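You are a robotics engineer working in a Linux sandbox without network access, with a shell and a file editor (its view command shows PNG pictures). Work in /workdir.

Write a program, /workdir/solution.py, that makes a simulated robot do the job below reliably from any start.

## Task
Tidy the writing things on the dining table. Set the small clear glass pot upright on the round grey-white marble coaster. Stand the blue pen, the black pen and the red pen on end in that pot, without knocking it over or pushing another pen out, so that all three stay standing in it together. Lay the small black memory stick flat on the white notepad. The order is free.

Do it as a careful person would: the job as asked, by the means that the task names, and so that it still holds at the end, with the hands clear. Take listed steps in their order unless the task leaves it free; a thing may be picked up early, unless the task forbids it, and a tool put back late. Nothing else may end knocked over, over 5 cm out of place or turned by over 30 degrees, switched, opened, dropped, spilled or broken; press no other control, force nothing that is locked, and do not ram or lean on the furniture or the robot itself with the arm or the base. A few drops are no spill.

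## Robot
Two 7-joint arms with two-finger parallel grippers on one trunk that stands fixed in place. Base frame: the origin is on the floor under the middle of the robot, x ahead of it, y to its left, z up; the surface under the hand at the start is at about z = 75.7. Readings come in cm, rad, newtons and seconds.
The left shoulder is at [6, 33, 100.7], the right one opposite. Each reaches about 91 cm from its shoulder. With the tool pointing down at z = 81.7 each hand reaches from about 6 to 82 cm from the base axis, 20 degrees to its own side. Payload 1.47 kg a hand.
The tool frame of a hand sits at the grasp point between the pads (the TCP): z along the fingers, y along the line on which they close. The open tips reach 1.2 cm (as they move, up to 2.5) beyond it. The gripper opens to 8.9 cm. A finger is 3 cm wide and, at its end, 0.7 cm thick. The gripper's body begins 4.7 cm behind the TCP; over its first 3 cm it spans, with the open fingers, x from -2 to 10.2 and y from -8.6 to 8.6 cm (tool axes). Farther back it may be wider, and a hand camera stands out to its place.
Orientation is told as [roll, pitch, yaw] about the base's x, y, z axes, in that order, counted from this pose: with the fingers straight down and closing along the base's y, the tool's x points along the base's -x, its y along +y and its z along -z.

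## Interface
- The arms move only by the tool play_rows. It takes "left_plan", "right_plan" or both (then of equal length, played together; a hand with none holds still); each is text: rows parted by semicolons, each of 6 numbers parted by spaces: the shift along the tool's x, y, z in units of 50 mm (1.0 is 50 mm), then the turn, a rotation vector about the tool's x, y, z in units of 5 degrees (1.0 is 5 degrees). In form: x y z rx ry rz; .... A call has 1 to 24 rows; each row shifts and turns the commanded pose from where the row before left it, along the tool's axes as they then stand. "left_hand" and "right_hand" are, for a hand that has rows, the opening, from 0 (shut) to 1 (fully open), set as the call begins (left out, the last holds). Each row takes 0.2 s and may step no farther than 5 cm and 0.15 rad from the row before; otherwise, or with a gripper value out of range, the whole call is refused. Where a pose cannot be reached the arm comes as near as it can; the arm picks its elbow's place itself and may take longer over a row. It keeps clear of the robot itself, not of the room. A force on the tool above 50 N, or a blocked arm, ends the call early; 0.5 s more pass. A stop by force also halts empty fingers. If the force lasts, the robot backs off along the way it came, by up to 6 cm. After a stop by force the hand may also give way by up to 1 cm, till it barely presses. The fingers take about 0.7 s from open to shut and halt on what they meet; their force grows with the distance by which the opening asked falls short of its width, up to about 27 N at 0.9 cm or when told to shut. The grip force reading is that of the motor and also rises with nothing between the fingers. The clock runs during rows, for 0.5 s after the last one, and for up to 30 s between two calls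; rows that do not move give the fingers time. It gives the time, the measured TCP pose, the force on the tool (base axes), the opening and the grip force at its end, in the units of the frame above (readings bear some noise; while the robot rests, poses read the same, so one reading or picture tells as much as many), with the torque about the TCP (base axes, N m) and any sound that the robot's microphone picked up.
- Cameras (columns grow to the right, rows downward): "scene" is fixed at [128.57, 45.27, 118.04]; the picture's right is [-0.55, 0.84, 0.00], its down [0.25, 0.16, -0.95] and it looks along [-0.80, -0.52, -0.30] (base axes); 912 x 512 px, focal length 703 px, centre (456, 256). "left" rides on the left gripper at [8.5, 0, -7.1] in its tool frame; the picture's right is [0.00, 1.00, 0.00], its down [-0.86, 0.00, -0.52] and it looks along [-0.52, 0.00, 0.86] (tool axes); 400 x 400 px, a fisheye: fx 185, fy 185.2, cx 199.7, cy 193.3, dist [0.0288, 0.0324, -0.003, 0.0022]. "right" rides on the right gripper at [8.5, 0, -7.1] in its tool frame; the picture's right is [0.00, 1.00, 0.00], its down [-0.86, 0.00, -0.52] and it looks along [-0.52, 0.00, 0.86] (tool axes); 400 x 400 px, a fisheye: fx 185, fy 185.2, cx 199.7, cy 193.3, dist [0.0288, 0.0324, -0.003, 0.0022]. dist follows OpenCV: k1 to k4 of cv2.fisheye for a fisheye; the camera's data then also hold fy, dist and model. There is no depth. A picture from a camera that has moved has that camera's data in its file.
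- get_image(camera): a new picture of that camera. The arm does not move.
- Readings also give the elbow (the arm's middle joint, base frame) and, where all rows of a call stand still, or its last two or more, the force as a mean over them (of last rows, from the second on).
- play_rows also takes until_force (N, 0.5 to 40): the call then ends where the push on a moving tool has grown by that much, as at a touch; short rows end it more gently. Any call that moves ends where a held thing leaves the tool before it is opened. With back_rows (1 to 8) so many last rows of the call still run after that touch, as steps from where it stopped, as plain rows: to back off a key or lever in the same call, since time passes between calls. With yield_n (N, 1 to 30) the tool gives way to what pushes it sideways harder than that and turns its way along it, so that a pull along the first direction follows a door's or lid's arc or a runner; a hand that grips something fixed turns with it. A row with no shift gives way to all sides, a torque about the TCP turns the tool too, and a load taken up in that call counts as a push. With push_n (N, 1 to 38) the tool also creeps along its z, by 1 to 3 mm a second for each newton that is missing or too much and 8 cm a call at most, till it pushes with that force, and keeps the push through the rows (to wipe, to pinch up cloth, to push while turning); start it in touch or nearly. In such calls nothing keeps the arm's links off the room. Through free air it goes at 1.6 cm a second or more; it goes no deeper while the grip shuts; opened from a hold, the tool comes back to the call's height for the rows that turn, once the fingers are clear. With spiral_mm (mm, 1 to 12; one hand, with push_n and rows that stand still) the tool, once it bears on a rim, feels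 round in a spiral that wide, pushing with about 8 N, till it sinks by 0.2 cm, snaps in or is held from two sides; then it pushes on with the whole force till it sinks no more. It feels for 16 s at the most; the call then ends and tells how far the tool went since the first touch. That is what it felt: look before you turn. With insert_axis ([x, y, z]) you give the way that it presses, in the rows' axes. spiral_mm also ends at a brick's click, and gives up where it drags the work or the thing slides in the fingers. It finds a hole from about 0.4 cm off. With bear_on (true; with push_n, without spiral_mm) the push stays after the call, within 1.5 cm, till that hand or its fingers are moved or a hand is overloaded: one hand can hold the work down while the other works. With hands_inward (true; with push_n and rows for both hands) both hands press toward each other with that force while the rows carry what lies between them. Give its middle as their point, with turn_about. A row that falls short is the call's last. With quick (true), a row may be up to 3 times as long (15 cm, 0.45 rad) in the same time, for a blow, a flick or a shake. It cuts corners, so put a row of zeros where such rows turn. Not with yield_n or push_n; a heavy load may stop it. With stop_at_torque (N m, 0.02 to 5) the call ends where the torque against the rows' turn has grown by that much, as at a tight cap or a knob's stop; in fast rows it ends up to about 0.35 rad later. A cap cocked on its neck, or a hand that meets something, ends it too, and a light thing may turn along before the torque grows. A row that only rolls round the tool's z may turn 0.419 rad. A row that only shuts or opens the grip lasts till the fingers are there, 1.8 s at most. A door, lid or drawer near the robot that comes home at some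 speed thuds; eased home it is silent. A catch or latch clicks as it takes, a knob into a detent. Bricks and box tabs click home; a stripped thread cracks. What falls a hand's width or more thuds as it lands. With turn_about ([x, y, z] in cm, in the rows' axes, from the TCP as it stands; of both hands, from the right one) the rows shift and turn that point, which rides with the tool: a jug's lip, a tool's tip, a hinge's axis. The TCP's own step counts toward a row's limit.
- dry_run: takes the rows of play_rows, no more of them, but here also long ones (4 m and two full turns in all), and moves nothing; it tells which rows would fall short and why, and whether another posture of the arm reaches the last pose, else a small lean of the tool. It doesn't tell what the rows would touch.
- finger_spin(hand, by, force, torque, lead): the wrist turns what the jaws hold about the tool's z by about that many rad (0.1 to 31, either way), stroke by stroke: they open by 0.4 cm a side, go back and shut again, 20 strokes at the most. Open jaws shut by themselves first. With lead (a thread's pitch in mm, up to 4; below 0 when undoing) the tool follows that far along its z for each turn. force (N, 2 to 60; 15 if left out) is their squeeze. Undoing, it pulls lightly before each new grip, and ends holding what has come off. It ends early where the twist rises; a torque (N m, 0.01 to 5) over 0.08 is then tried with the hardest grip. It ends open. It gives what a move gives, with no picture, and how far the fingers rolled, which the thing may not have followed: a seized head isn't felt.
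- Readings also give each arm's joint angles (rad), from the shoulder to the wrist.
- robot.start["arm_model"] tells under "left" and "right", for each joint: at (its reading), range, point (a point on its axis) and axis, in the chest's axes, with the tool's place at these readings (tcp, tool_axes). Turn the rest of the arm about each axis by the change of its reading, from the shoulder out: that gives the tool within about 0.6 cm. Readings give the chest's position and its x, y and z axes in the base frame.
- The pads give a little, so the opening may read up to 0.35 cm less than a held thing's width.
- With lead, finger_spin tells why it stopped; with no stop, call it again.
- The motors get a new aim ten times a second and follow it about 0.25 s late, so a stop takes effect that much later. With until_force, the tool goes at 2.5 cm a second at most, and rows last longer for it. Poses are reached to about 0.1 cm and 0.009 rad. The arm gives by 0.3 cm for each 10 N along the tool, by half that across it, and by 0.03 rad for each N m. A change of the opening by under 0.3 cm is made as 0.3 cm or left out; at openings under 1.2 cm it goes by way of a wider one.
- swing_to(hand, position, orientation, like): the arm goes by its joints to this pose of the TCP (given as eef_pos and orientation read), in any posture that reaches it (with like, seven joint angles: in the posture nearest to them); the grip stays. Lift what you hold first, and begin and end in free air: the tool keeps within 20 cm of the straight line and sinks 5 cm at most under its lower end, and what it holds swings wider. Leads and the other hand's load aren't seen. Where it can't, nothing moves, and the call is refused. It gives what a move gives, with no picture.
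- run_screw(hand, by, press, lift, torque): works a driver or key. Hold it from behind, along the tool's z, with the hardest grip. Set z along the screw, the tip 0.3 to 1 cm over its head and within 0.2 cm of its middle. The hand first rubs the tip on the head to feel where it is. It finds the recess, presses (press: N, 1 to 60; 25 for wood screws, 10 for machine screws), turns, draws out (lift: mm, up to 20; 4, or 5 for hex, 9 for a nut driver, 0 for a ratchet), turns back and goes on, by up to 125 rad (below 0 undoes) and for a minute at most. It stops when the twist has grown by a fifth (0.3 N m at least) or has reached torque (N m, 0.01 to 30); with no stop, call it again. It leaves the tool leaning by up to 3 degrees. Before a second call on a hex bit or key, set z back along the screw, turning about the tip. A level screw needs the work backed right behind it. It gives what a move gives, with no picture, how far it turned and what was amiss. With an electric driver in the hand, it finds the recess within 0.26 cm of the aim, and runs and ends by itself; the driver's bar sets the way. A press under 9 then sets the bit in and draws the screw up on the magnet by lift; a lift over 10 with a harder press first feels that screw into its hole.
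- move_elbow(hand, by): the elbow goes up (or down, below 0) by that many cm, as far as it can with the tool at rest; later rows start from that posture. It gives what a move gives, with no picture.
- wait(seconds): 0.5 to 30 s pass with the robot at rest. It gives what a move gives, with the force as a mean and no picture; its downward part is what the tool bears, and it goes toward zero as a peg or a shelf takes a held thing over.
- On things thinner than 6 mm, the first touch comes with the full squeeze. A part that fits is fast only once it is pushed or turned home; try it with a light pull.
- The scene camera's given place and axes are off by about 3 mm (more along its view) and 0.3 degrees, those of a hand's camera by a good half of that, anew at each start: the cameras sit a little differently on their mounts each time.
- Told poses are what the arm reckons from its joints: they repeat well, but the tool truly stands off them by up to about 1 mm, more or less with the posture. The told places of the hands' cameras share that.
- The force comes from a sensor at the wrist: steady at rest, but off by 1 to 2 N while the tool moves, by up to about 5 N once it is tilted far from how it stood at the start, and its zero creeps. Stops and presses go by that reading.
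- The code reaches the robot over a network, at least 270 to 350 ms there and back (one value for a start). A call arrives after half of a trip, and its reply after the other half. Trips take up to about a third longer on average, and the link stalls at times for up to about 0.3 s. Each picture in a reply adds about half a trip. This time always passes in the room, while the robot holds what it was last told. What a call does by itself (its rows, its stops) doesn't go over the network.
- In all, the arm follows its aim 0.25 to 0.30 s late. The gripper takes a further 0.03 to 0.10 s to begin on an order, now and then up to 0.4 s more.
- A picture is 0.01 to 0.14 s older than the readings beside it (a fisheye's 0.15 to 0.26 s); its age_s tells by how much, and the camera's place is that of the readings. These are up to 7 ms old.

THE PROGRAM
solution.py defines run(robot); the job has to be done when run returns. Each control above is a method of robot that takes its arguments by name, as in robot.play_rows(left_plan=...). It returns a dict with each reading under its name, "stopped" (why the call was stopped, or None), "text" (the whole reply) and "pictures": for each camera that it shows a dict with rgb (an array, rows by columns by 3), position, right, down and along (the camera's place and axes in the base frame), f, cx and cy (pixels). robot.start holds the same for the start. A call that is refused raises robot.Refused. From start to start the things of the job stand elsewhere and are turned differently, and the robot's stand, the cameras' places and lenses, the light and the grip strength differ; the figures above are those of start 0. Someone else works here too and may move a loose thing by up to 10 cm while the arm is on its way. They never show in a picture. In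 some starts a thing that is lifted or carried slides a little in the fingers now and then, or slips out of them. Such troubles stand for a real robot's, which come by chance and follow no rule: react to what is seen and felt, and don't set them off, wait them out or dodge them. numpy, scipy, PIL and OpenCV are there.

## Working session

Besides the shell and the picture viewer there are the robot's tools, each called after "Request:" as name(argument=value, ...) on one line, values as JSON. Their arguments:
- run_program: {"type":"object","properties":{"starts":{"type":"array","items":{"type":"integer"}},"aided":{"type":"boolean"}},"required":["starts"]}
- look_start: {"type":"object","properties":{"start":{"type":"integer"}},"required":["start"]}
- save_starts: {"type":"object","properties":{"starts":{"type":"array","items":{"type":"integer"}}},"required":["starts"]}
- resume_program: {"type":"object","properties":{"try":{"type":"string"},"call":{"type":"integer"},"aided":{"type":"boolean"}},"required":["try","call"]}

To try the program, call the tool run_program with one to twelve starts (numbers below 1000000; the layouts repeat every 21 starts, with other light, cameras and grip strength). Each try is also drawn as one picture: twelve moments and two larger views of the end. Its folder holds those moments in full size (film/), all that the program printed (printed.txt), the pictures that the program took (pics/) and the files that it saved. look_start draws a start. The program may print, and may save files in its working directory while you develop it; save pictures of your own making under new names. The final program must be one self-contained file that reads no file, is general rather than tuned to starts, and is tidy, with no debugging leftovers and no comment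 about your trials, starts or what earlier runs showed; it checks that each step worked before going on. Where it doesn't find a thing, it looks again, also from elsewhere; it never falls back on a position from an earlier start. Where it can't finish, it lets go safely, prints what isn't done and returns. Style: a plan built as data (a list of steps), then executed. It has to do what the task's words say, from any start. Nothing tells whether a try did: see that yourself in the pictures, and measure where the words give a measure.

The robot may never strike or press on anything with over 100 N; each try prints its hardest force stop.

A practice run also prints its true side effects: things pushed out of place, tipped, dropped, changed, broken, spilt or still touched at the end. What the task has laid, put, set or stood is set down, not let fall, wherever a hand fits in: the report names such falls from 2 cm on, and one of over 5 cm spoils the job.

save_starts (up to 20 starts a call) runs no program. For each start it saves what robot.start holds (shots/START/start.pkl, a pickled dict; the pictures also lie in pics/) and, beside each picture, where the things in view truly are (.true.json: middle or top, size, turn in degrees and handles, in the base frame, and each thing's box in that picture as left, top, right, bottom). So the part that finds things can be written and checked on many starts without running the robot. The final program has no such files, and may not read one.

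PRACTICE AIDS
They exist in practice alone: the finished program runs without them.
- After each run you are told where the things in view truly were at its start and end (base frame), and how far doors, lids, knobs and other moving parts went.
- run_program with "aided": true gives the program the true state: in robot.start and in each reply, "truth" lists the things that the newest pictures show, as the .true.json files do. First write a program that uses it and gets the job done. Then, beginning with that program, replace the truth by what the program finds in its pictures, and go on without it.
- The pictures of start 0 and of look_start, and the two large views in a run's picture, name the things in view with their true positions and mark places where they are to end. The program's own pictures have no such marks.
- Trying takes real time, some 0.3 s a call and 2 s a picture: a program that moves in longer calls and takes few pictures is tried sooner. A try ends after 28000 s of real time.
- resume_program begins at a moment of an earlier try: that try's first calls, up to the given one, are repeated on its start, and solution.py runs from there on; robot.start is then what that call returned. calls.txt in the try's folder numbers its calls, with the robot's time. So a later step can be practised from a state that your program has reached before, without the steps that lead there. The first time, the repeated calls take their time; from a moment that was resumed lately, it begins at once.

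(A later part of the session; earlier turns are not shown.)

View /workdir/runs/018_start56/film.png

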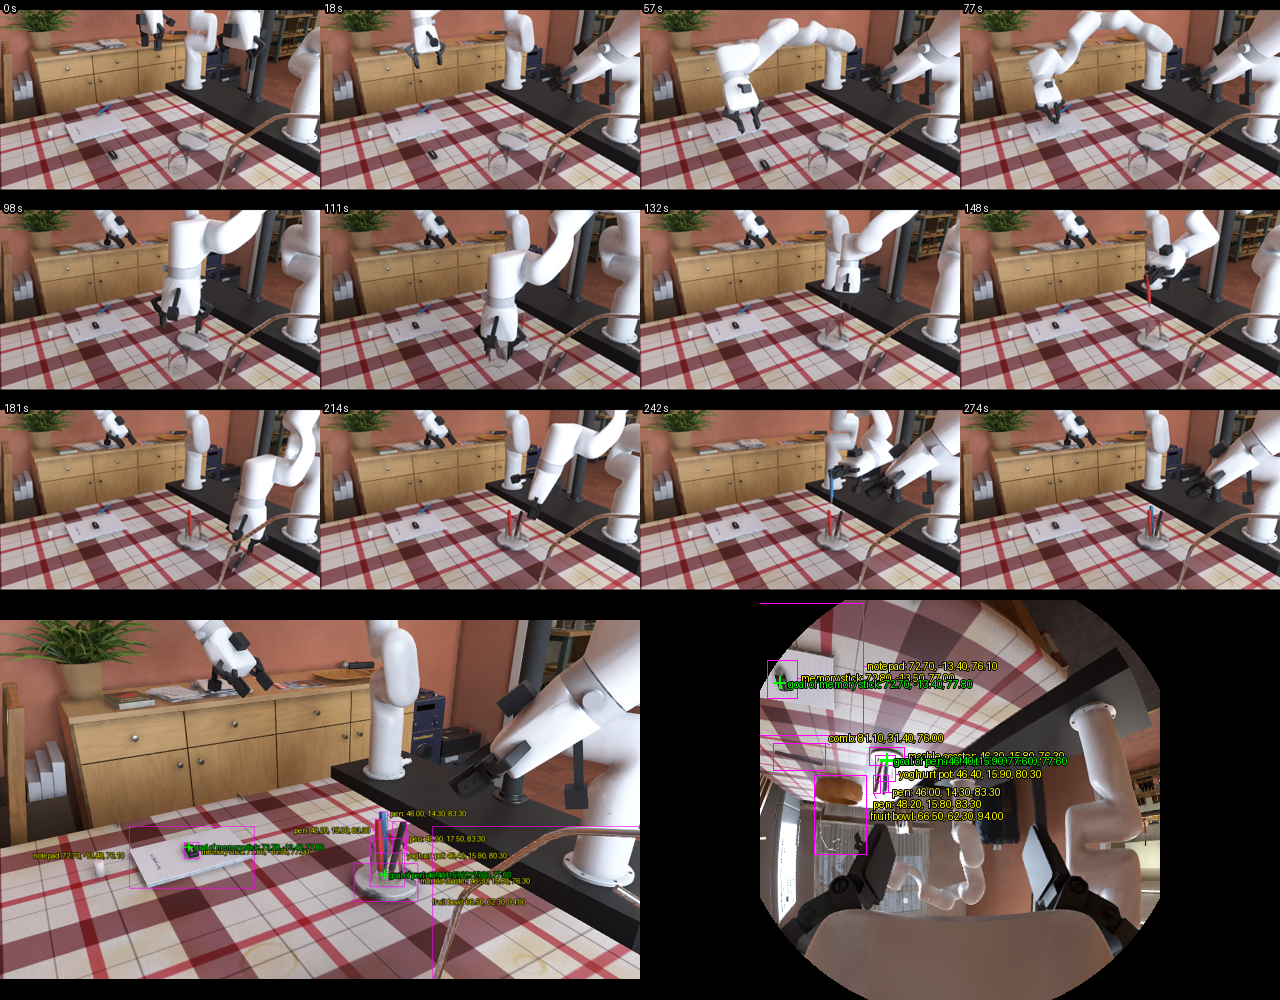

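```bash
cd /workdir && cat build.sh && wc -l parts/* && cat parts/1_head* parts/2_vision*
```

```text
#!/bin/bash
cd /workdir; cat parts/1_head.py parts/2_vision.py parts/3_motion.py parts/4_job.py > solution.py
[ "$1" = dev ] && cat dev/logger.py >> solution.py
python -c "import ast;ast.parse(open('solution.py').read())"; wc -l solution.py
   98 parts/1_head.py
  364 parts/2_vision.py
  318 parts/3_motion.py
  616 parts/4_job.py
 1396 total
"""Tidy the writing things: stick on the notepad, pot on the coaster, three pens in the pot.

Lengths are in cm and in the base frame, headings and tilts in degrees, joint angles in radians.
The file has four parts: what the things are, how they are seen, how the arms move, and the job.
"""
import math
from dataclasses import dataclass, replace

import cv2
import numpy as np
from scipy.spatial.transform import Rotation

TABLE = 75.7
UP = np.array([0.0, 0.0, 1.0])
PENS = ("blue pen", "black pen", "red pen")

PEN_LENGTH, PEN_RADIUS, PEN_CONE, CONE_RADIUS = 12.0, 0.55, 2.0, 0.33
POT_RADIUS, POT_INSIDE, POT_HEIGHT, POT_FLOOR = 2.9, 2.45, 6.8, 0.5
COASTER_RADIUS, COASTER_HEIGHT = 5.8, 1.2
STICK_LENGTH, STICK_WIDTH, STICK_HEIGHT = 5.5, 2.0, 1.0
PAD_LENGTH, PAD_WIDTH, PAD_HEIGHT = 21.0, 15.0, 0.8

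# Upright prisms that cover each thing: half length, half width, rounding all round, height.
SHAPES = {
    "stick": [(STICK_LENGTH / 2, STICK_WIDTH / 2, 0.0, STICK_HEIGHT)],
    "notepad": [(PAD_LENGTH / 2, PAD_WIDTH / 2, 0.0, PAD_HEIGHT)],
    "coaster": [(0.0, 0.0, COASTER_RADIUS, COASTER_HEIGHT)],
    "pot": [(0.0, 0.0, POT_RADIUS, POT_HEIGHT)],
    "bowl": [(0.0, 0.0, 14.5, 12.0), (0.0, 0.0, 13.0, 38.0)],  # the bowl and its tall hook
    **{pen: [(PEN_LENGTH / 2 - PEN_RADIUS, 0.0, PEN_RADIUS, 2 * PEN_RADIUS)] for pen in PENS},
}


class Trouble(Exception):
    """A step did not go as planned and has to be begun anew."""


def bearing(heading):
    """The level unit vector (or vectors) of a heading."""
    angle = np.radians(heading)
    return np.stack([np.cos(angle), np.sin(angle), np.zeros_like(angle)], -1)


def heading_of(vector):
    return math.degrees(math.atan2(vector[1], vector[0]))


def wrapped(angle, period=360.0):
    return (angle + period / 2) % period - period / 2


def level_distance(a, b):
    return np.linalg.norm(np.asarray(a)[..., :2] - np.asarray(b)[..., :2], axis=-1)


@dataclass
class Place:
    """Where a thing rests: the middle of its underside, and the heading and slope of its long side."""
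    foot: np.ndarray
    heading: float = 0.0
    slope: float = 0.0

    def point(self, ahead=0.0, left=0.0, up=0.0):
        level = ahead * bearing(self.heading) + left * bearing(self.heading + 90)
        return self.foot + level + (up + ahead * self.slope) * UP

    def local(self, point):
        offset = point - self.foot
        return offset @ bearing(self.heading), offset @ bearing(self.heading + 90)


@dataclass
class Rod:
    """A pen that does not lie on the table: its lower end and the direction to its other end."""
    end: np.ndarray
    axis: np.ndarray
    tip_down: bool = True

    def moved(self, shift, turn=np.eye(3)):
        return replace(self, end=turn @ self.end + shift, axis=turn @ self.axis)

    def spheres(self, count=23):
        along = np.linspace(PEN_RADIUS, PEN_LENGTH - PEN_RADIUS, count)
        on_cone = (along if self.tip_down else along[::-1]) < PEN_CONE
        return np.column_stack([self.end + np.outer(along, self.axis), np.where(on_cone, CONE_RADIUS, PEN_RADIUS)])


def outside(name, place, points):
    """How far points lie outside a thing's outline, seen from above; below 0 inside it."""
    half_length, half_width, rounding, _ = SHAPES[name][0]
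    beyond = np.abs(np.stack(place.local(points), -1)) - (half_length, half_width)
    return np.linalg.norm(np.maximum(beyond, 0), axis=-1) + np.minimum(beyond.max(-1), 0) - rounding


def finger_reach(width):
    """How far the fingertips stand out beyond the TCP at this opening."""
    return float(np.interp(width, [0.0, 1.1, 2.2, 3.6, 5.3, 7.1, 8.9], [2.4, 2.47, 2.48, 2.39, 2.19, 1.79, 1.19]))



# ---------------------------------------------------------------- seeing

TABLE_MIDDLE, TABLE_HALF = np.array([56.0, 8.0, TABLE]), np.array([34.0, 48.0])  # the part that the arms reach
HAND_BODY_ROW = 304  # from this row down a hand's camera sees the hand itself
RIM_RADIUS, RIM_HEIGHT = 2.79, 6.7  # the rim of the glass shows as a thin dark ring
EXPECTED_BONUS = 0.15  # it takes less to recognise a thing where it is expected


def ramp(values, zero, one):
    return np.clip((values - zero) / (one - zero), 0, 1)


def colour_layers(logs):
    """From log colours, with the cloth's white at 0: how much each pixel looks like each kind of thing."""
    logs = cv2.GaussianBlur(logs, (0, 0), 0.6)
    light, red, blue = logs.mean(-1), logs[..., 0] - logs[..., 1], logs[..., 2] - logs[..., 1]
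    thin = cv2.morphologyEx(logs[..., 0], cv2.MORPH_BLACKHAT, cv2.getStructuringElement(cv2.MORPH_ELLIPSE, (7, 7)))
    slope = np.dstack(np.gradient(cv2.GaussianBlur(light, (0, 0), 1.0))[::-1])
    scarlet = ramp(red - 2.5 * blue, 0.45, 0.85) * ramp(red, 0.45, 0.75)  # the cloth's reds are bluer than the pen
    return {
        "light": light,
        "blue": ramp(blue - red, 0.15, 0.6),
        "red": (0.8 * scarlet + 0.2 * ramp(red, 0.1, 0.5)) * ramp(blue + 0.2 * red, -0.2, -0.05),
        "black": ramp(light, -0.35, -1.3) * ramp(np.abs(red), 0.32, 0.12) * ramp(blue, -0.2, -0.08),
        "wood": ramp(blue, -0.25, -0.45) * ramp(red, 0.15, 0.3),
        "grey": ramp(np.abs(red), 0.22, 0.06) * ramp(blue, -0.12, -0.02) * ramp(light, -1.3, -0.9),
        "tinted": np.maximum(ramp(red, 0.06, 0.22) * (1 - scarlet), ramp(blue, -0.03, -0.13)),
        "line": ramp(thin, 0.03, 0.4),
        "edge": np.sqrt(ramp(np.linalg.norm(slope, axis=-1), 0.012, 0.13)),
        "slope": slope,
    }


class View:
    """One picture of a hand's camera, freed of brightness and colour cast, and what the robot hides in it."""

    def __init__(self, picture):
        self.position = np.array(picture["position"], float)
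        self.axes = np.array([picture[name] for name in ("right", "down", "along")], float)
        self.focal = np.array([picture["f"], picture["fy"]])
        self.centre = np.array([picture["cx"], picture["cy"]]) - 0.5
        self.lens = np.array([*picture["dist"][::-1], 1.0])
        pixels = np.indices(picture["rgb"].shape[1::-1]).T
        offsets = (pixels - self.centre) / self.focal
        radii, angles = np.linalg.norm(offsets, axis=-1, keepdims=True) + 1e-6, np.linspace(0, 1.4, 100)
        angle = np.interp(radii, angles * np.polyval(self.lens, angles ** 2), angles)
        self.rays = np.concatenate([np.sin(angle) * offsets / radii, np.cos(angle)], -1) @ self.axes
        in_picture = (radii[..., 0] < 1.19) & (pixels[..., 1] < HAND_BODY_ROW)
        self.free = 999 * in_picture.astype(np.float32)  # how far each pixel sees before it meets the robot

        to_table = (TABLE - self.position[2]) / np.minimum(self.rays[..., 2:], -1e-3)
        spots = self.position + to_table * self.rays - TABLE_MIDDLE
        cloth = in_picture & (np.abs(spots[..., :2]) < TABLE_HALF).all(-1)
        logs = np.log(picture["rgb"].astype(np.float32) + 12)
        colours = logs[cloth if cloth.sum() > 2000 else in_picture]
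        white = np.median(colours[colours.sum(1) >= np.percentile(colours.sum(1), 65)], axis=0)
        self.layers = colour_layers(logs - white)

    def hide(self, spheres):
        for sight, radius in zip(spheres[:, :3] - self.position, spheres[:, 3] + 0.2):
            along = self.rays @ sight
            covered = (along > 0) & (sight @ sight - along ** 2 < radius ** 2)
            self.free[covered] = np.minimum(self.free[covered], along[covered])

    def project(self, points):
        local = (points - self.position) @ self.axes.T
        aside = np.linalg.norm(local[..., :2], axis=-1, keepdims=True) + 1e-6
        angle = np.minimum(np.arctan2(aside, local[..., 2:]), 1.5)
        return self.centre + self.focal * local[..., :2] / aside * angle * np.polyval(self.lens, angle ** 2)

    def sample(self, layer, points):
        """A layer's values at rows of points, and their weights: high when near, 0 when hidden or in glare."""
        pixels = self.project(points).astype(np.float32)
        distance = np.linalg.norm(points - self.position, axis=-1)
        in_sight = (cv2.remap(self.free, pixels, None, cv2.INTER_NEAREST) > distance) & (distance < 90)
        glancing = (points[..., 2] < TABLE + 2.5) & (self.position[2] - points[..., 2] < 0.42 * distance)
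        weights = (in_sight & ~glancing) * (20 / distance) ** 6
        if layer != "outline":
            return cv2.remap(self.layers[layer], pixels, None, cv2.INTER_LINEAR), weights
        # An outline is an edge, however faint, that runs the same way as the row of points.
        slope, course = cv2.remap(self.layers["slope"], pixels, None, cv2.INTER_LINEAR), np.gradient(pixels, axis=1)
        steepness = np.linalg.norm(slope, axis=-1)
        skew = np.abs((slope * course).sum(-1)) / (steepness * np.linalg.norm(course, axis=-1) + 1e-9)
        return ramp(steepness, 0.005, 0.1) ** 0.25 * ramp(skew, 0.35, 0.1), weights


def blend(views, layer, points):
    """A layer's values at rows of points as the views show them together, and which points are seen at all."""
    values, weights = np.swapaxes([view.sample(layer, points) for view in views], 0, 1)
    return (values * weights).sum(0) / (weights.sum(0) + 1e-12), weights.any(0)


def strips(back, front, sides, count=None):
    """Points from back to front along a thing, at these distances to both sides of its middle line."""
    along = np.linspace(back, front, count or 2 + int((front - back) / 0.4))
    return np.array([(a, sign * side) for side in sides for sign in (-1, 1) for a in along])


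def rings(radii, count):
    return np.vstack([radius * bearing(np.linspace(0, 360, count, endpoint=False))[:, :2] for radius in radii])


def polyline(corners, count):
    return np.vstack([np.linspace(a, b, count, endpoint=False) for a, b in zip(corners, corners[1:])])


def border(ahead, aside):
    return polyline([(ahead, aside), (-ahead, aside), (-ahead, -aside), (ahead, -aside), (ahead, aside)], 24)


@dataclass
class Pattern:
    """How a thing looks from above: parts, each with a layer, a weight for or against, and its points."""
    height: float
    cell: float  # how finely places are searched
    headings: range
    least: float  # the lowest match that counts as the thing
    parts: list

    def match(self, views, middles, axes):
        """The match at each of several poses. What is hidden counts a little against the thing."""
        total = 0.0
        for layer, weight, points in self.parts:
            values, seen = blend(views, layer, middles[:, None] + points @ axes)
            total += weight * np.average(np.where(seen, values, 0.5 * (weight < 0)), 1, np.where(seen, 1, 0.15))
        return total

    def scan(self, plans, heading):
        """The match at each cell, given a plan of the table for each layer."""
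        total = 0.0
        for layer, weight, points in self.parts:
            cells = np.rint(points @ bearing(np.array([heading, heading + 90.0]))[:, :2] / self.cell).astype(int)
            kernel = np.zeros([2 * np.abs(cells).max() + 1] * 2, np.float32)
            np.add.at(kernel, tuple((cells + len(kernel) // 2).T), weight / len(cells))
            total += cv2.filter2D(plans[layer], -1, kernel)
        return total


def pen_pattern(colour):
    """A coloured barrel with a metal clip on its back third and a metal cone in front."""
    cone = np.vstack([np.linspace((4.4, 0.28 * sign), (5.6, 0.12 * sign), 8) for sign in (-1, 1)])
    return Pattern(PEN_RADIUS, 0.3, range(0, 360, 6), 0.69, [
        (colour, 0.76, strips(-1.6, 3.85, (0.1, 0.26, 0.42))),
        (colour, 0.36, np.vstack([strips(-5.6, -2.0, [0.42]), strips(-5.85, -5.7, (0.1, 0.3))])),
        (colour, -1.05, strips(-6.0, 4.0, (0.7, 0.9, 1.15), 18)),
        (colour, -0.16, strips(-5.3, -2.5, [0.08])),
        (colour, -0.38, strips(4.15, 5.0, (0.1, 0.3), 6)),
        (colour, -0.3, strips(4.3, 7.8, [0.42])),
        (colour, -0.2, strips(-7.0, -6.15, (0.1, 0.3), 6)),
        ("outline", 0.27, cone),
        ("outline", 0.2, strips(-5.7, -2.2, [0.58])),
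        ("outline", -0.22, strips(5.0, 7.8, [0.6])),
        ("edge", 0.24, strips(-5.9, 3.9, [0.55])),
        ("edge", -0.16, strips(-8.0, -6.6, [0.55]))])


PATTERNS = {
    "bowl": Pattern(8.0, 1.5, range(1), 0.45, [
        ("wood", 1.0, rings((3, 6, 9, 11), 24)),
        ("wood", -0.8, rings((17, 19), 36))]),
    "notepad": Pattern(0.7, 0.6, range(0, 180, 6), 0.6, [
        ("outline", 1.0, border(PAD_LENGTH / 2, PAD_WIDTH / 2)),
        ("tinted", -2.0, strips(-10.1, 10.1, np.linspace(0.4, 7.1, 9), 24)),
        ("edge", -0.6, border(9.5, 6.5)),
        ("tinted", 0.3, border(11.1, 8.1))]),
    "coaster": Pattern(1.1, 0.25, range(1), 0.4, [
        ("outline", 1.0, rings([COASTER_RADIUS], 90)),
        ("tinted", -0.7, rings((1.5, 3, 4, 4.7, 5.1, 5.5), 40)),
        ("tinted", 0.1, rings((6.2, 6.6), 45))]),
    "pot": Pattern(RIM_HEIGHT, 0.15, range(1), 0.38, [
        ("line", 1.0, rings([RIM_RADIUS], 96)),
        ("line", -0.8, rings((RIM_RADIUS - 0.45, RIM_RADIUS + 0.45), 60))]),
    "stick": Pattern(0.6, 0.25, range(0, 360, 12), 0.97, [
        ("black", 1.0, np.vstack([strips(-2.55, 1.25, (0.55, 0.8)), strips(-2.5, 1.2, (0.1, 0.3), 2)])),
        ("black", -0.8, strips(-2.75, 1.45, (1.3, 1.6, 1.9))),
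        ("black", -0.3, strips(-3.7, -3.05, (0.2, 0.6), 3)),
        ("black", -0.3, np.vstack([strips(3.05, 3.7, (0.2, 0.6), 3), strips(1.8, 2.6, [0.95])])),
        ("grey", 0.1, strips(1.8, 2.5, (0.1, 0.35))),
        ("edge", 0.2, np.vstack([strips(-2.6, 1.3, [1.0]), strips(-2.75, 1.45, (0.2, 0.5, 0.8), 2)])),
        ("edge", 0.2, np.vstack([strips(2.0, 2.7, [0.62]), strips(2.75, 2.75, (0.15, 0.45), 1)]))]),
    **{pen: pen_pattern(pen.split()[0]) for pen in PENS},
}


def lattice(steps, reach):
    """All combinations of up to `reach` steps either way along each axis."""
    counts = np.indices([2 * reach + 1] * len(steps)).reshape(len(steps), -1).T - reach
    return np.unique(counts * np.array(steps), axis=0)


def climb(match, start, steps):
    """The best values near a start, found on ever finer grids, and their match."""
    grid, best = lattice(steps, 2), np.array(start, float)
    for scale in (1, 0.6, 0.3, 0.15):
        matches = match(best + scale * grid)
        best = best + scale * grid[matches.argmax()]
    return best, matches.max()


def match_rods(name, view, ends, axes, tip_down, length):
    """How well a view shows a pen, up to so far from its lower end, at each of these ends and directions."""
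    pattern, sense, middles = PATTERNS[name], -1 if tip_down else 1, ends + PEN_LENGTH / 2 * axes
    parts = [(layer, weight, points[PEN_LENGTH / 2 + sense * points[:, 0] <= length])
             for layer, weight, points in pattern.parts]
    across = np.cross(axes, middles - view.position)
    across /= np.linalg.norm(across, axis=1, keepdims=True) + 1e-9
    pattern = replace(pattern, parts=[part for part in parts if len(part[2])])
    return pattern.match([view], middles, np.stack([sense * axes, across], 1))


def ray_gaps(rays, starts, axes, length):
    """For each stretch (a start, seen from the camera, and a direction), how closely each ray passes it."""
    rays, starts, axes = (array.astype(np.float32) for array in (rays, starts, axes))
    to_start, to_axis, offset = starts @ rays.T, axes @ rays.T, (starts * axes).sum(1, keepdims=True)
    along = np.clip((to_start * to_axis - offset) / (1.0001 - to_axis ** 2), 0, length)
    squares = (starts ** 2).sum(1, keepdims=True) + along * (2 * offset + along) - (to_start + along * to_axis) ** 2
    return np.sqrt(np.maximum(squares, 0))


class Mount:
    """Learns how far a camera sits off its told place, from where the fingers' outlines lie in its pictures."""

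    def __init__(self):
        self.errors = lattice([0.1] * 3, 6)
        self.fits = -0.3 * (self.errors ** 2).sum(1)

    def correct(self, view, position, frame, width):
        def light_along_outline(grown):
            x, z = 1.4 + grown, finger_reach(width) - 0.09 + grown
            inner, outer = width / 2 + 0.11 - grown, width / 2 + 0.81 + grown
            corners = [(x, outer, z - 2.9), (x, outer, z), (x, inner, z), (-x, inner, z), (-x, inner, z - 2.9)]
            outline = polyline(corners, 8)
            outline = np.vstack([outline, outline * [1, -1, 1]])
            return view.sample("light", position + (outline - self.errors[:, None]) @ frame.T)[0]

        if width > 2:
            self.fits += np.clip(light_along_outline(0.07) - light_along_outline(-0.07), -1, 1).mean(1)
        view.position += frame @ self.errors[self.fits.argmax()]


class Eyes:
    """Finds things in views. It shares the job's table of places, to know what a thing may rest on."""

    def __init__(self, places):
        self.places = places

    def ground(self, name, points):
        """The height of what would bear a thing at these points."""
        heights = np.full(points.shape[:-1], TABLE)
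        for support in ("notepad", "coaster"):
            if support in self.places and name in ("pot", "stick", *PENS):
                heights[outside(support, self.places[support], points) < 0] = TABLE + SHAPES[support][0][3]
        return heights

    def settle(self, name, poses):
        """The feet and slopes of a thing that rests at these poses (x, y, heading); a pen may lie aslant."""
        feet = poses * [1, 1, 0]
        spots = np.linspace(-5.5, 5.5, 12) if name in PENS else np.zeros(1)
        slopes = np.array(sorted(np.linspace(-0.2, 0.2, 21), key=abs))
        ground = self.ground(name, feet[:, None] + spots[:, None] * bearing(poses[:, 2:]))
        heights = (ground[:, None] - np.outer(slopes, spots)).max(-1)
        return feet + heights.min(1)[:, None] * UP, slopes[heights.argmin(1)]

    def guesses(self, name, views, near, reach):
        """The few likeliest poses (x, y, heading) of a thing within reach of a point."""
        pattern, plans = PATTERNS[name], {}
        size = reach + max(np.linalg.norm(points, axis=1).max() for _, _, points in pattern.parts)
        steps, headings = np.arange(-size, size, pattern.cell), np.array(pattern.headings)
        cells = np.stack(np.meshgrid(near[0] + steps, near[1] + steps, 0.0, indexing="ij"), -1)[:, :, 0]
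        cells[..., 2] = self.ground(name, cells) + pattern.height
        for layer in {part[0] for part in pattern.parts}:
            values, seen = blend(views, "edge" if layer == "outline" else layer, cells)
            plans[layer] = np.where(seen, values, 0.2).astype(np.float32)
        matches = np.array([pattern.scan(plans, heading) for heading in headings])
        matches[:, (level_distance(cells, near) > reach) | (np.abs(cells - TABLE_MIDDLE)[..., 0] > TABLE_HALF[0])] = -9
        for _ in range(4 if len(headings) > 1 else 8):
            turn, row, column = np.unravel_index(matches.argmax(), matches.shape)
            yield *cells[row, column, :2], headings[turn]
            alike = np.abs(wrapped(headings - headings[turn])) < 40
            matches[alike[:, None, None] & (level_distance(cells, cells[row, column]) < 2)] = -9

    def likeliest(self, name, views, near, reach):
        """The likeliest place of a thing within reach of a point, and whether the thing is recognised there."""
        def match(poses):
            feet, slopes = self.settle(name, poses)
            axes = np.stack([bearing(poses[:, 2]) + slopes[:, None] * UP, bearing(poses[:, 2] + 90)], 1)
            return pattern.match(views, feet + pattern.height * UP, axes)

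        pattern, last = PATTERNS[name], self.places.get(name)
        steps = (0.7 * pattern.cell, 0.7 * pattern.cell, pattern.headings.step // 3)
        guesses = list(self.guesses(name, views, near, reach)) + ([(*last.foot[:2], last.heading)] if last else [])
        poses, matches = map(np.array, zip(*(climb(match, guess, steps) for guess in guesses)))
        if last and name in ("coaster", "pot"):
            matches += EXPECTED_BONUS * (level_distance(poses, last.foot) < 1.0)
        best = matches.argmax()
        feet, slopes = self.settle(name, poses)
        return Place(feet[best], poses[best, 2], slopes[best]), matches[best] > pattern.least

    def find(self, name, views, near, reach):
        place, recognised = self.likeliest(name, views, near, reach)
        return place if recognised else None

    def find_carried(self, view, foot):
        """Where the foot of the carried pot is, which may have slid down in the fingers from this point."""
        def match(shifts):
            return pattern.match([view], foot + shifts + RIM_HEIGHT * UP, np.eye(3)[None, :2])

        pattern = PATTERNS["pot"]
        shifts = np.vstack([lattice((0.2, 0.2, 0), 4) - sag * UP for sag in np.arange(-0.2, 4.5, 0.2)])
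        shift, best = climb(match, shifts[match(shifts).argmax()], [0.1] * 3)
        return foot + shift if best + EXPECTED_BONUS > pattern.least else foot

    def find_held(self, name, views, held, position, frame):
        """How a pen lies in the fingers now: it may have turned about the grip or slid along its length."""
        def rods(changes):
            axes = Rotation.from_euler("y", changes[:, :1], degrees=True).apply(held.axis)
            return grip - (reach + changes[:, 1:]) * axes, axes

        def match(changes):
            ends, axes = rods(changes)
            seen = [match_rods(name, view, position + ends @ frame.T, axes @ frame.T, held.tip_down, reach - 3.0)
                    for view in views]
            return np.maximum(seen, 0.3).sum(0) - 0.05 * np.log1p((changes / (3.0, 0.4)) ** 2).sum(1)

        reach = (held.end[0] + 0.8) / -held.axis[0]
        grip = held.end + reach * held.axis
        changes = lattice((1.5, 0.1), 12)
        change, _ = climb(match, changes[match(changes).argmax()], (0.7, 0.1))
        (end,), (axis,) = rods(change[None])
        return replace(held, end=end, axis=axis)

    def find_potted(self, name, view, expected):
        """How a pen stands in the pot, or None: the rod whose barrel covers most of that pen's colour.

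        A rod is placed by where it meets the floor and the rim's plane; it is likely to lean on the rim.
        """
        def rods(spots):
            ends, tops = floor + spots[:, :2] @ np.eye(2, 3), mouth + spots[:, 2:] @ np.eye(2, 3)
            return ends, (tops - ends) / np.linalg.norm(tops - ends, axis=1, keepdims=True)

        def match(spots):
            ends, axes = rods(spots)
            starts = ends + (PEN_CONE * tip_down + 0.35) * axes - view.position
            covered = ramp(ray_gaps(rays, starts, axes, PEN_LENGTH - PEN_CONE - 0.7), 0.72, 0.48)
            beyond = np.linalg.norm(spots.reshape(-1, 2, 2), axis=-1) - (POT_INSIDE - 0.15, POT_INSIDE - 0.6)
            return covered @ votes - 8 * np.maximum(beyond, 0).sum(1) + 0.3 * np.minimum(beyond, 0).sum(1)

        floor, mouth = self.places["pot"].point(up=POT_FLOOR), self.places["pot"].point(up=POT_HEIGHT)
        sight = mouth - view.position
        near = (sight @ sight - (view.rays @ sight) ** 2 < 9.5 ** 2) & (view.free > np.linalg.norm(sight))
        near[::2] = near[:, ::2] = False  # one pixel in four will do
        own = view.layers[name.split()[0]][near]
        any_pen = np.max([view.layers[pen.split()[0]][near] for pen in PENS], 0)
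        rays, votes = view.rays[near], (0.8 * own + 0.2 * any_pen - 0.3) * 4 * (sight @ sight) / view.focal.prod()
        spots = np.array([(*low, *high) for low in rings((1.0, 2.1), 12) for high in rings((1.0, 1.8), 24)])
        found, best = None, 0.3 if expected else 1.1
        for tip_down in [expected.tip_down] if expected else [True, False]:
            spot, area = climb(match, spots[match(spots).argmax()], (0.3, 0.3, 0.15, 0.15))
            if area > best:
                (end,), (axis,) = rods(spot[None])
                found, best = Rod(end, axis, tip_down), area
        return found
```

```bash
cd /workdir && cat parts/3_motion*
```

```text
# ---------------------------------------------------------------- moving

FULL_OPENING = 8.9
FINGER_HALF_WIDTH = 1.5
NO_SPHERES = np.zeros((0, 4))
TOOL_DOWN = np.diag([-1.0, 1.0, -1.0])
PLATE_SPHERES, FINGER_SPHERES = 8, 24  # how many of the hand's spheres cover its fingertips and its fingers
POSTURE_SEEDS = np.array([[0.4, 0.4, 0.0, 1.9, roll, 0.8, spin] for roll in (-1.8, 0, 1.8) for spin in (-1.8, 1.8)])


def tool_frame(heading, tilt):
    """Tool axes with the camera's side toward a heading and the fingers tilted that way from straight down."""
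    ahead, angle = bearing(float(heading)), math.radians(tilt)
    x = math.cos(angle) * ahead + math.sin(angle) * UP
    z = math.sin(angle) * ahead - math.cos(angle) * UP
    return np.column_stack([x, np.cross(z, x), z])


def hand_spheres(width):
    """Spheres (x, y, z, radius in tool axes) that cover the hand; the thin finger plates come first."""
    tip, half, sides = finger_reach(width), width / 2, (-1, 1)
    plates = [(x, s * (half + 0.35), tip - 0.35, 0.35) for x in (-1.15, -0.4, 0.4, 1.15) for s in sides]
    shanks = [(x, s * (half + 0.7), tip - z, 0.75) for x in (-0.8, 0.8) for z in (1.7, 2.9, 4.1) for s in sides]
    links = [(0, s * y, tip - z, 1.8) for y, z in ((half + 2, 5.2), (4.1 + 0.35 * width, 7.6)) for s in sides]
    body = [(0.8, y, z, 3.3) for y in (-2.6, 0, 2.6) for z in (-7.2, -10.5)] + [(-4.2, 0, -10, 3.0)]
    wrist = [(0, 0, z, 5.5) for z in (-14, -18, -22, -26)]
    camera = [(9, 0, -7.8, 2.7), (6, 0, -10.3, 1.7)]
    return np.array(plates + shanks + links + body + wrist + camera)


def placed(spheres, position, frame):
    """Spheres given in tool axes, at one or many tool poses."""
    centres = np.asarray(position)[..., None, :] + spheres[:, :3] @ np.swapaxes(frame, -1, -2)
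    return np.concatenate([centres, np.broadcast_to(spheres[:, 3:], centres.shape[:-1] + (1,))], -1)


def sphere_gaps(spheres, others):
    """For each sphere, the distance to the nearest of the other spheres."""
    a, b = spheres[..., :3], others[:, :3]
    squares = (a * a).sum(-1)[..., None] - 2 * a @ b.T + (b * b).sum(-1)
    return (np.sqrt(np.maximum(squares, 0)) - others[:, 3]).min(-1) - spheres[..., 3]


class Obstacles:
    """What a hand has to keep off: things on the table as prisms, anything else as spheres."""

    def __init__(self, places, spheres):
        self.prisms = [(place, shape) for name, place in places.items() for shape in SHAPES[name]]
        self.spheres = spheres

    def gaps(self, spheres):
        """For each sphere, the distance to the nearest obstacle (the table itself apart)."""
        gaps = sphere_gaps(spheres, self.spheres)
        for place, (half_length, half_width, rounding, height) in self.prisms:
            ahead, left = place.local(spheres[..., :3])
            ahead, left = np.abs(ahead) - half_length, np.abs(left) - half_width
            aside = np.hypot(np.maximum(ahead, 0), np.maximum(left, 0)) - rounding
            above = spheres[..., 2] - place.foot[2] - height
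            gaps = np.minimum(gaps, np.hypot(np.maximum(aside, 0), np.maximum(above, 0)) - spheres[..., 3])
        return gaps


class Chain:
    """The kinematics of one arm, for many postures at once."""

    def __init__(self, model, chest):
        self.rest = np.array(model["at"])
        self.low, self.high = np.array(model["range"]).T
        self.points = np.array(model["point"]) + chest
        self.axes = np.array(model["axis"]) / np.linalg.norm(model["axis"], axis=1, keepdims=True)
        self.cross = np.array([np.cross(np.eye(3), axis) for axis in self.axes])
        self.tcp = np.array(model["tcp"]) + chest
        self.frame = Rotation.from_matrix(np.array(model["tool_axes"]).T).as_matrix()

    def forward(self, joints):
        """TCP, tool axes, and a point and the axis of each joint."""
        angles = (np.atleast_2d(joints) - self.rest)[..., None, None]
        turns = np.eye(3) + np.sin(angles) * self.cross + (1 - np.cos(angles)) * (self.cross @ self.cross)
        turn, shift = np.broadcast_to(np.eye(3), (len(turns), 3, 3)), np.zeros((len(turns), 3))
        points, axes = [], []
        for joint in range(7):
            points.append(turn @ self.points[joint] + shift)
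            axes.append(turn @ self.axes[joint])
            turn = turn @ turns[:, joint]
            shift = points[-1] - turn @ self.points[joint]
        return turn @ self.tcp + shift, turn @ self.frame, np.stack(points, 1), np.stack(axes, 1)

    def solve(self, positions, frames, seeds, rounds):
        """Postures near the seeds that reach the poses with the elbow up, and which of them do."""
        joints = np.array(seeds, float)
        for left in range(rounds, 0, -1):
            tcp, frame, points, axes = self.forward(joints)
            turn = Rotation.from_matrix(frames @ frame.transpose(0, 2, 1)).as_rotvec()
            error = np.concatenate([(positions - tcp) / 30, turn], 1)
            effect = np.concatenate([np.cross(axes, tcp[:, None] - points) / 30, axes], 2)
            wish = np.zeros_like(joints)
            if left > 6:
                wish = 0.5 * (np.clip(joints, self.low + 0.3, self.high - 0.3) - joints)
                wish[:, 2] -= 0.2 * joints[:, 2]
            missing = error - np.einsum("nj,njk->nk", wish, effect)
            damped = effect.transpose(0, 2, 1) @ effect + 5e-4 * np.eye(6)
            step = wish + (effect @ np.linalg.solve(damped, missing[..., None]))[..., 0]
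            step /= np.maximum(np.abs(step).max(1, keepdims=True) / 0.4, 1)
            joints = np.clip(joints + step, self.low + 0.1, self.high - 0.1)
        return joints, np.linalg.norm(error, axis=1) < 0.004

    def spheres(self, joints, hand):
        """Spheres that cover the hand, the wrist joint and the forearm."""
        tcp, frame, points, _ = self.forward(joints)
        share = np.linspace(0, 1, 6)[:, None]
        forearm = points[:, 5, None] + share * (points[:, 3] - points[:, 5])[:, None]
        forearm = np.concatenate([forearm, np.full(forearm.shape[:2] + (1,), 7.0)], -1)
        return np.concatenate([placed(hand, tcp, frame), forearm], 1)

    def strain(self, joints):
        """A cost for postures near a joint's end, with a straight wrist, or a stretched, folded or swung-out elbow."""
        room = np.minimum(joints - self.low, self.high - joints).min(1)
        swivel, elbow, wrist = np.abs(joints[:, 2]), joints[:, 3], joints[:, 5]
        shortfalls = [0.35 - room, 0.4 - wrist, 0.55 - elbow, elbow - 2.6, 0.3 * (swivel - 0.3)]
        return 3 * np.maximum(shortfalls, 0).sum(0)


@dataclass
class Way:
    """One way to do something: fixed tool axes and the points that the TCP passes in straight lines."""
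    frame: np.ndarray
    points: list
    cost: float = 0.0
    width: float = FULL_OPENING
    detail: object = None
    arm: object = None
    joints: np.ndarray = None

    def resembles(self, other):
        near = np.linalg.norm(self.points[0] - other.points[0]) < 4 and np.linalg.norm(self.frame - other.frame) < 0.3
        return near and self.arm is other.arm


class Arm:
    """One arm with its hand and camera."""

    def __init__(self, rig, side):
        self.rig, self.side = rig, side
        self.outward = 1 if side == "left" else -1
        self.chain = Chain(rig.reading["arm_model"][side], np.array(rig.reading["chest position"]))
        self.mount = Mount()
        self.load = NO_SPHERES  # spheres over what it holds, in tool axes

    def read(self, name):
        return np.array(self.rig.reading[f"{self.side}_{name}"], float)

    @property
    def position(self):
        return self.read("eef_pos")

    @property
    def frame(self):
        return Rotation.from_euler("xyz", self.read("orientation")).as_matrix() @ TOOL_DOWN

    @property
    def joints(self):
        return self.read("joint angles")

    @property
    def width(self):
        return float(self.read("gripper_width"))

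    def spheres(self, joints=None):
        return self.chain.spheres(self.joints if joints is None else joints, hand_spheres(self.width))[0]

    def view(self, picture):
        view = View(picture)
        self.mount.correct(view, self.position, self.frame, self.width)
        fingers = placed(hand_spheres(self.width)[:FINGER_SPHERES], self.position, self.frame)
        view.hide(np.vstack([fingers, self.rig.other(self).spheres()]))
        return view

    def look(self):
        return self.view(self.rig.robot.get_image(camera=self.side)["pictures"][self.side])

    def follow(self, points, frames, opening=None, **options):
        """Step the tool through a series of poses; tell whether it got to the last one."""
        if opening is not None:
            options[f"{self.side}_hand"] = min(opening / FULL_OPENING, 1.0)
        points, frames = np.vstack([self.position, points]), np.concatenate([self.frame[None], frames])
        shifts = np.einsum("ni,nij->nj", np.diff(points, axis=0), frames[:-1])
        turns = Rotation.from_matrix(frames[:-1].transpose(0, 2, 1) @ frames[1:]).as_rotvec(degrees=True)
        rows = [" ".join(f"{value:.4f}" for value in row) for row in np.hstack([shifts, turns]) / 5]
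        for first in range(0, len(rows), 24):
            options[f"{self.side}_plan"] = "; ".join(rows[first:first + 24])
            if self.rig.call("play_rows", **options)["stopped"]:
                return False
        return np.linalg.norm(self.position - points[-1]) < 0.6

    def slide(self, *points, frame=None, step=2.5, **options):
        """Move the TCP in straight lines through the points, turning the tool evenly to a frame."""
        corners, start = [self.position, *points], self.frame
        turn = np.zeros(3) if frame is None else Rotation.from_matrix(start.T @ frame).as_rotvec()
        least = max(np.linalg.norm(turn) / 0.1, 1)
        path = np.vstack([np.linspace(a, b, 1 + math.ceil(max(np.linalg.norm(b - a) / step, least)))[1:]
                          for a, b in zip(corners, points)])
        turns = Rotation.from_rotvec(np.linspace(0, turn, len(path) + 1)[1:]).as_matrix()
        return self.follow(path, start @ turns, **options)

    def feel(self, point, frame=None, force=2.5, step=0.5, **options):
        """Move slowly toward a point and stop at a touch; tell whether it got there untouched.

        The force reading wavers in motion, so a stop far from the point counts only if it comes twice.
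        """
        stop = np.full(3, np.inf)
        while not self.slide(point, frame=frame, step=step, until_force=force, **options):
            if np.linalg.norm(self.position - point) < 1.0 or np.linalg.norm(self.position - stop) < 0.3:
                return False
            stop = self.position
        return True

    def rise(self, height):
        if height > 0.3:
            self.slide(self.position + height * UP)

    def grip(self, opening):
        self.follow(self.position[None], self.frame[None], opening)

    def swing(self, joints):
        """Turn the joints evenly to a posture: in halves if the arc is wide, and by rows if that is refused."""
        points, frames, _, _ = self.chain.forward(np.linspace(self.joints, joints, 61))
        stray = np.linalg.norm(points - np.linspace(points[0], points[-1], 61), axis=1).max()
        if stray > 12 or points[:, 2].min() < points[[0, -1], 2].min() - 3:
            self.swing((self.joints + joints) / 2)
            return self.swing(joints)
        orientation = Rotation.from_matrix(frames[-1] @ TOOL_DOWN).as_euler("xyz")
        try:
            self.rig.call("swing_to", hand=self.side, position=points[-1].tolist(),
                          orientation=orientation.tolist(), like=joints.tolist())
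        except Trouble:
            turn = Rotation.from_matrix(frames[:-1].transpose(0, 2, 1) @ frames[1:]).magnitude().max()
            stride = max(int(1 / max(np.linalg.norm(np.diff(points, axis=0), axis=1).max() / 3, turn / 0.1, 0.1)), 1)
            self.follow(points[::-stride][::-1], frames[::-stride][::-1])
        if self.rig.reading["stopped"] or np.linalg.norm(self.position - points[-1]) > 2.5:
            raise Trouble(f"the {self.side} arm was stopped on its way")

    def clearance(self, joints, obstacles):
        """For each posture, the gaps between the spheres of the arm or its load and the obstacles or the table."""
        spheres = self.chain.spheres(joints, np.vstack([hand_spheres(self.width), self.load]))
        return np.minimum(obstacles.gaps(spheres), spheres[..., 2] - spheres[..., 3] - TABLE)

    def route(self, goal, obstacles):
        """Postures that lead clear of the obstacles to the goal, raising the arm where needed; or None."""
        start = self.joints
        at_ends = self.clearance([start, goal], obstacles).min(0)
        margins = np.minimum(np.clip(0.8 * at_ends.min(), 0.3, 3.0), at_ends - 0.2 * np.abs(at_ends)) - 0.05
        routes, detours = [[goal]], []
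        for angle in (0.15, 0.3, 0.5):
            lift = np.array([0, -angle, 0, 0, 0, 0, 0])
            middle = (start + goal) / 2 + lift
            routes += [[middle, goal], [start + lift, goal], [goal + lift, goal], [start + lift, goal + lift, goal]]
            detours += [[middle + side * angle * joint, goal] for joint in np.eye(7)[[0, 2, 3]] for side in (-1, 1)]
        for route in routes + detours:
            legs = [np.linspace(a, b, 3 + int(np.abs(b - a).max() / 0.05)) for a, b in zip([start] + route, route)]
            if (self.clearance(np.vstack(legs), obstacles) >= margins).all():
                return route
        return None

    def rate(self, ways, obstacles, from_here=False):
        """The ways that this arm can follow clear of the obstacles, each with its first posture and full cost."""
        if not ways:
            return []
        seeds = self.joints[None] if from_here else np.vstack([POSTURE_SEEDS, self.joints])
        owner = np.repeat(np.arange(len(ways)), len(seeds))
        frames, points = np.array([way.frame for way in ways]), np.array([way.points for way in ways])
        first, good = self.chain.solve(points[owner, 0], frames[owner], np.tile(seeds, (len(ways), 1)),
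                                       6 if from_here else 36)
        good &= from_here | (first[:, 5] > 0.15)  # with the wrist bent one way only, no arc straightens it
        owner, first = owner[good], first[good]
        joints, strain = first, self.chain.strain(first)
        for leg in range(1, points.shape[1]):
            count = math.ceil(np.linalg.norm(points[:, leg] - points[:, leg - 1], axis=1).max() / 5 + 0.01)
            for share in np.arange(1, count + 1) / count:
                if not len(owner):
                    return []
                aims = (1 - share) * points[owner, leg - 1] + share * points[owner, leg]
                after, good = self.chain.solve(aims, frames[owner], joints, 6)
                good &= np.abs(after - joints).max(1) < 0.6
                strain = np.maximum(strain, self.chain.strain(after))
                forearm = self.chain.spheres(after, NO_SPHERES)
                good &= np.minimum(obstacles.gaps(forearm), forearm[..., 2] - forearm[..., 3] - TABLE).min(1) > 0.5
                owner, first, joints, strain = owner[good], first[good], after[good], strain[good]
        costs = strain + 0.08 * np.abs(first - self.joints).sum(1)
        best = {index: row for row in np.argsort(-costs) for index in [owner[row]]}
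        return [replace(ways[index], cost=ways[index].cost + costs[row], arm=self, joints=first[row])
                for index, row in best.items()]


class Rig:
    """The robot: its latest readings and its two arms."""

    def __init__(self, robot):
        self.robot, self.reading = robot, robot.start
        self.arms = [Arm(self, "left"), Arm(self, "right")]

    def call(self, control, **arguments):
        try:
            self.reading = getattr(self.robot, control)(**arguments)
        except self.robot.Refused as refusal:
            raise Trouble(f"the robot refused {control}: {refusal}") from refusal
        return self.reading

    def other(self, arm):
        return self.arms[arm is self.arms[0]]

    def spheres_to_avoid(self, arm, joints=None):
        """An arm, as it stands or in the given posture, both arms' columns and the mast between them."""
        shoulder, elbow = arm.chain.forward(arm.joints if joints is None else joints)[2][0, [1, 3]]
        upper_arm = [(*point, 9.5) for point in np.linspace(shoulder, elbow, 5)]
        columns = [(*each.chain.points[0, :2], z, 6.5) for each in self.arms for z in range(74, 102, 5)]
        mast = [(0, 0, z, 4.0) for z in range(74, 140, 5)]
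        return np.vstack([arm.spheres(joints)[FINGER_SPHERES - 8:] + [0, 0, 0, 3], upper_arm, columns, mast])
```

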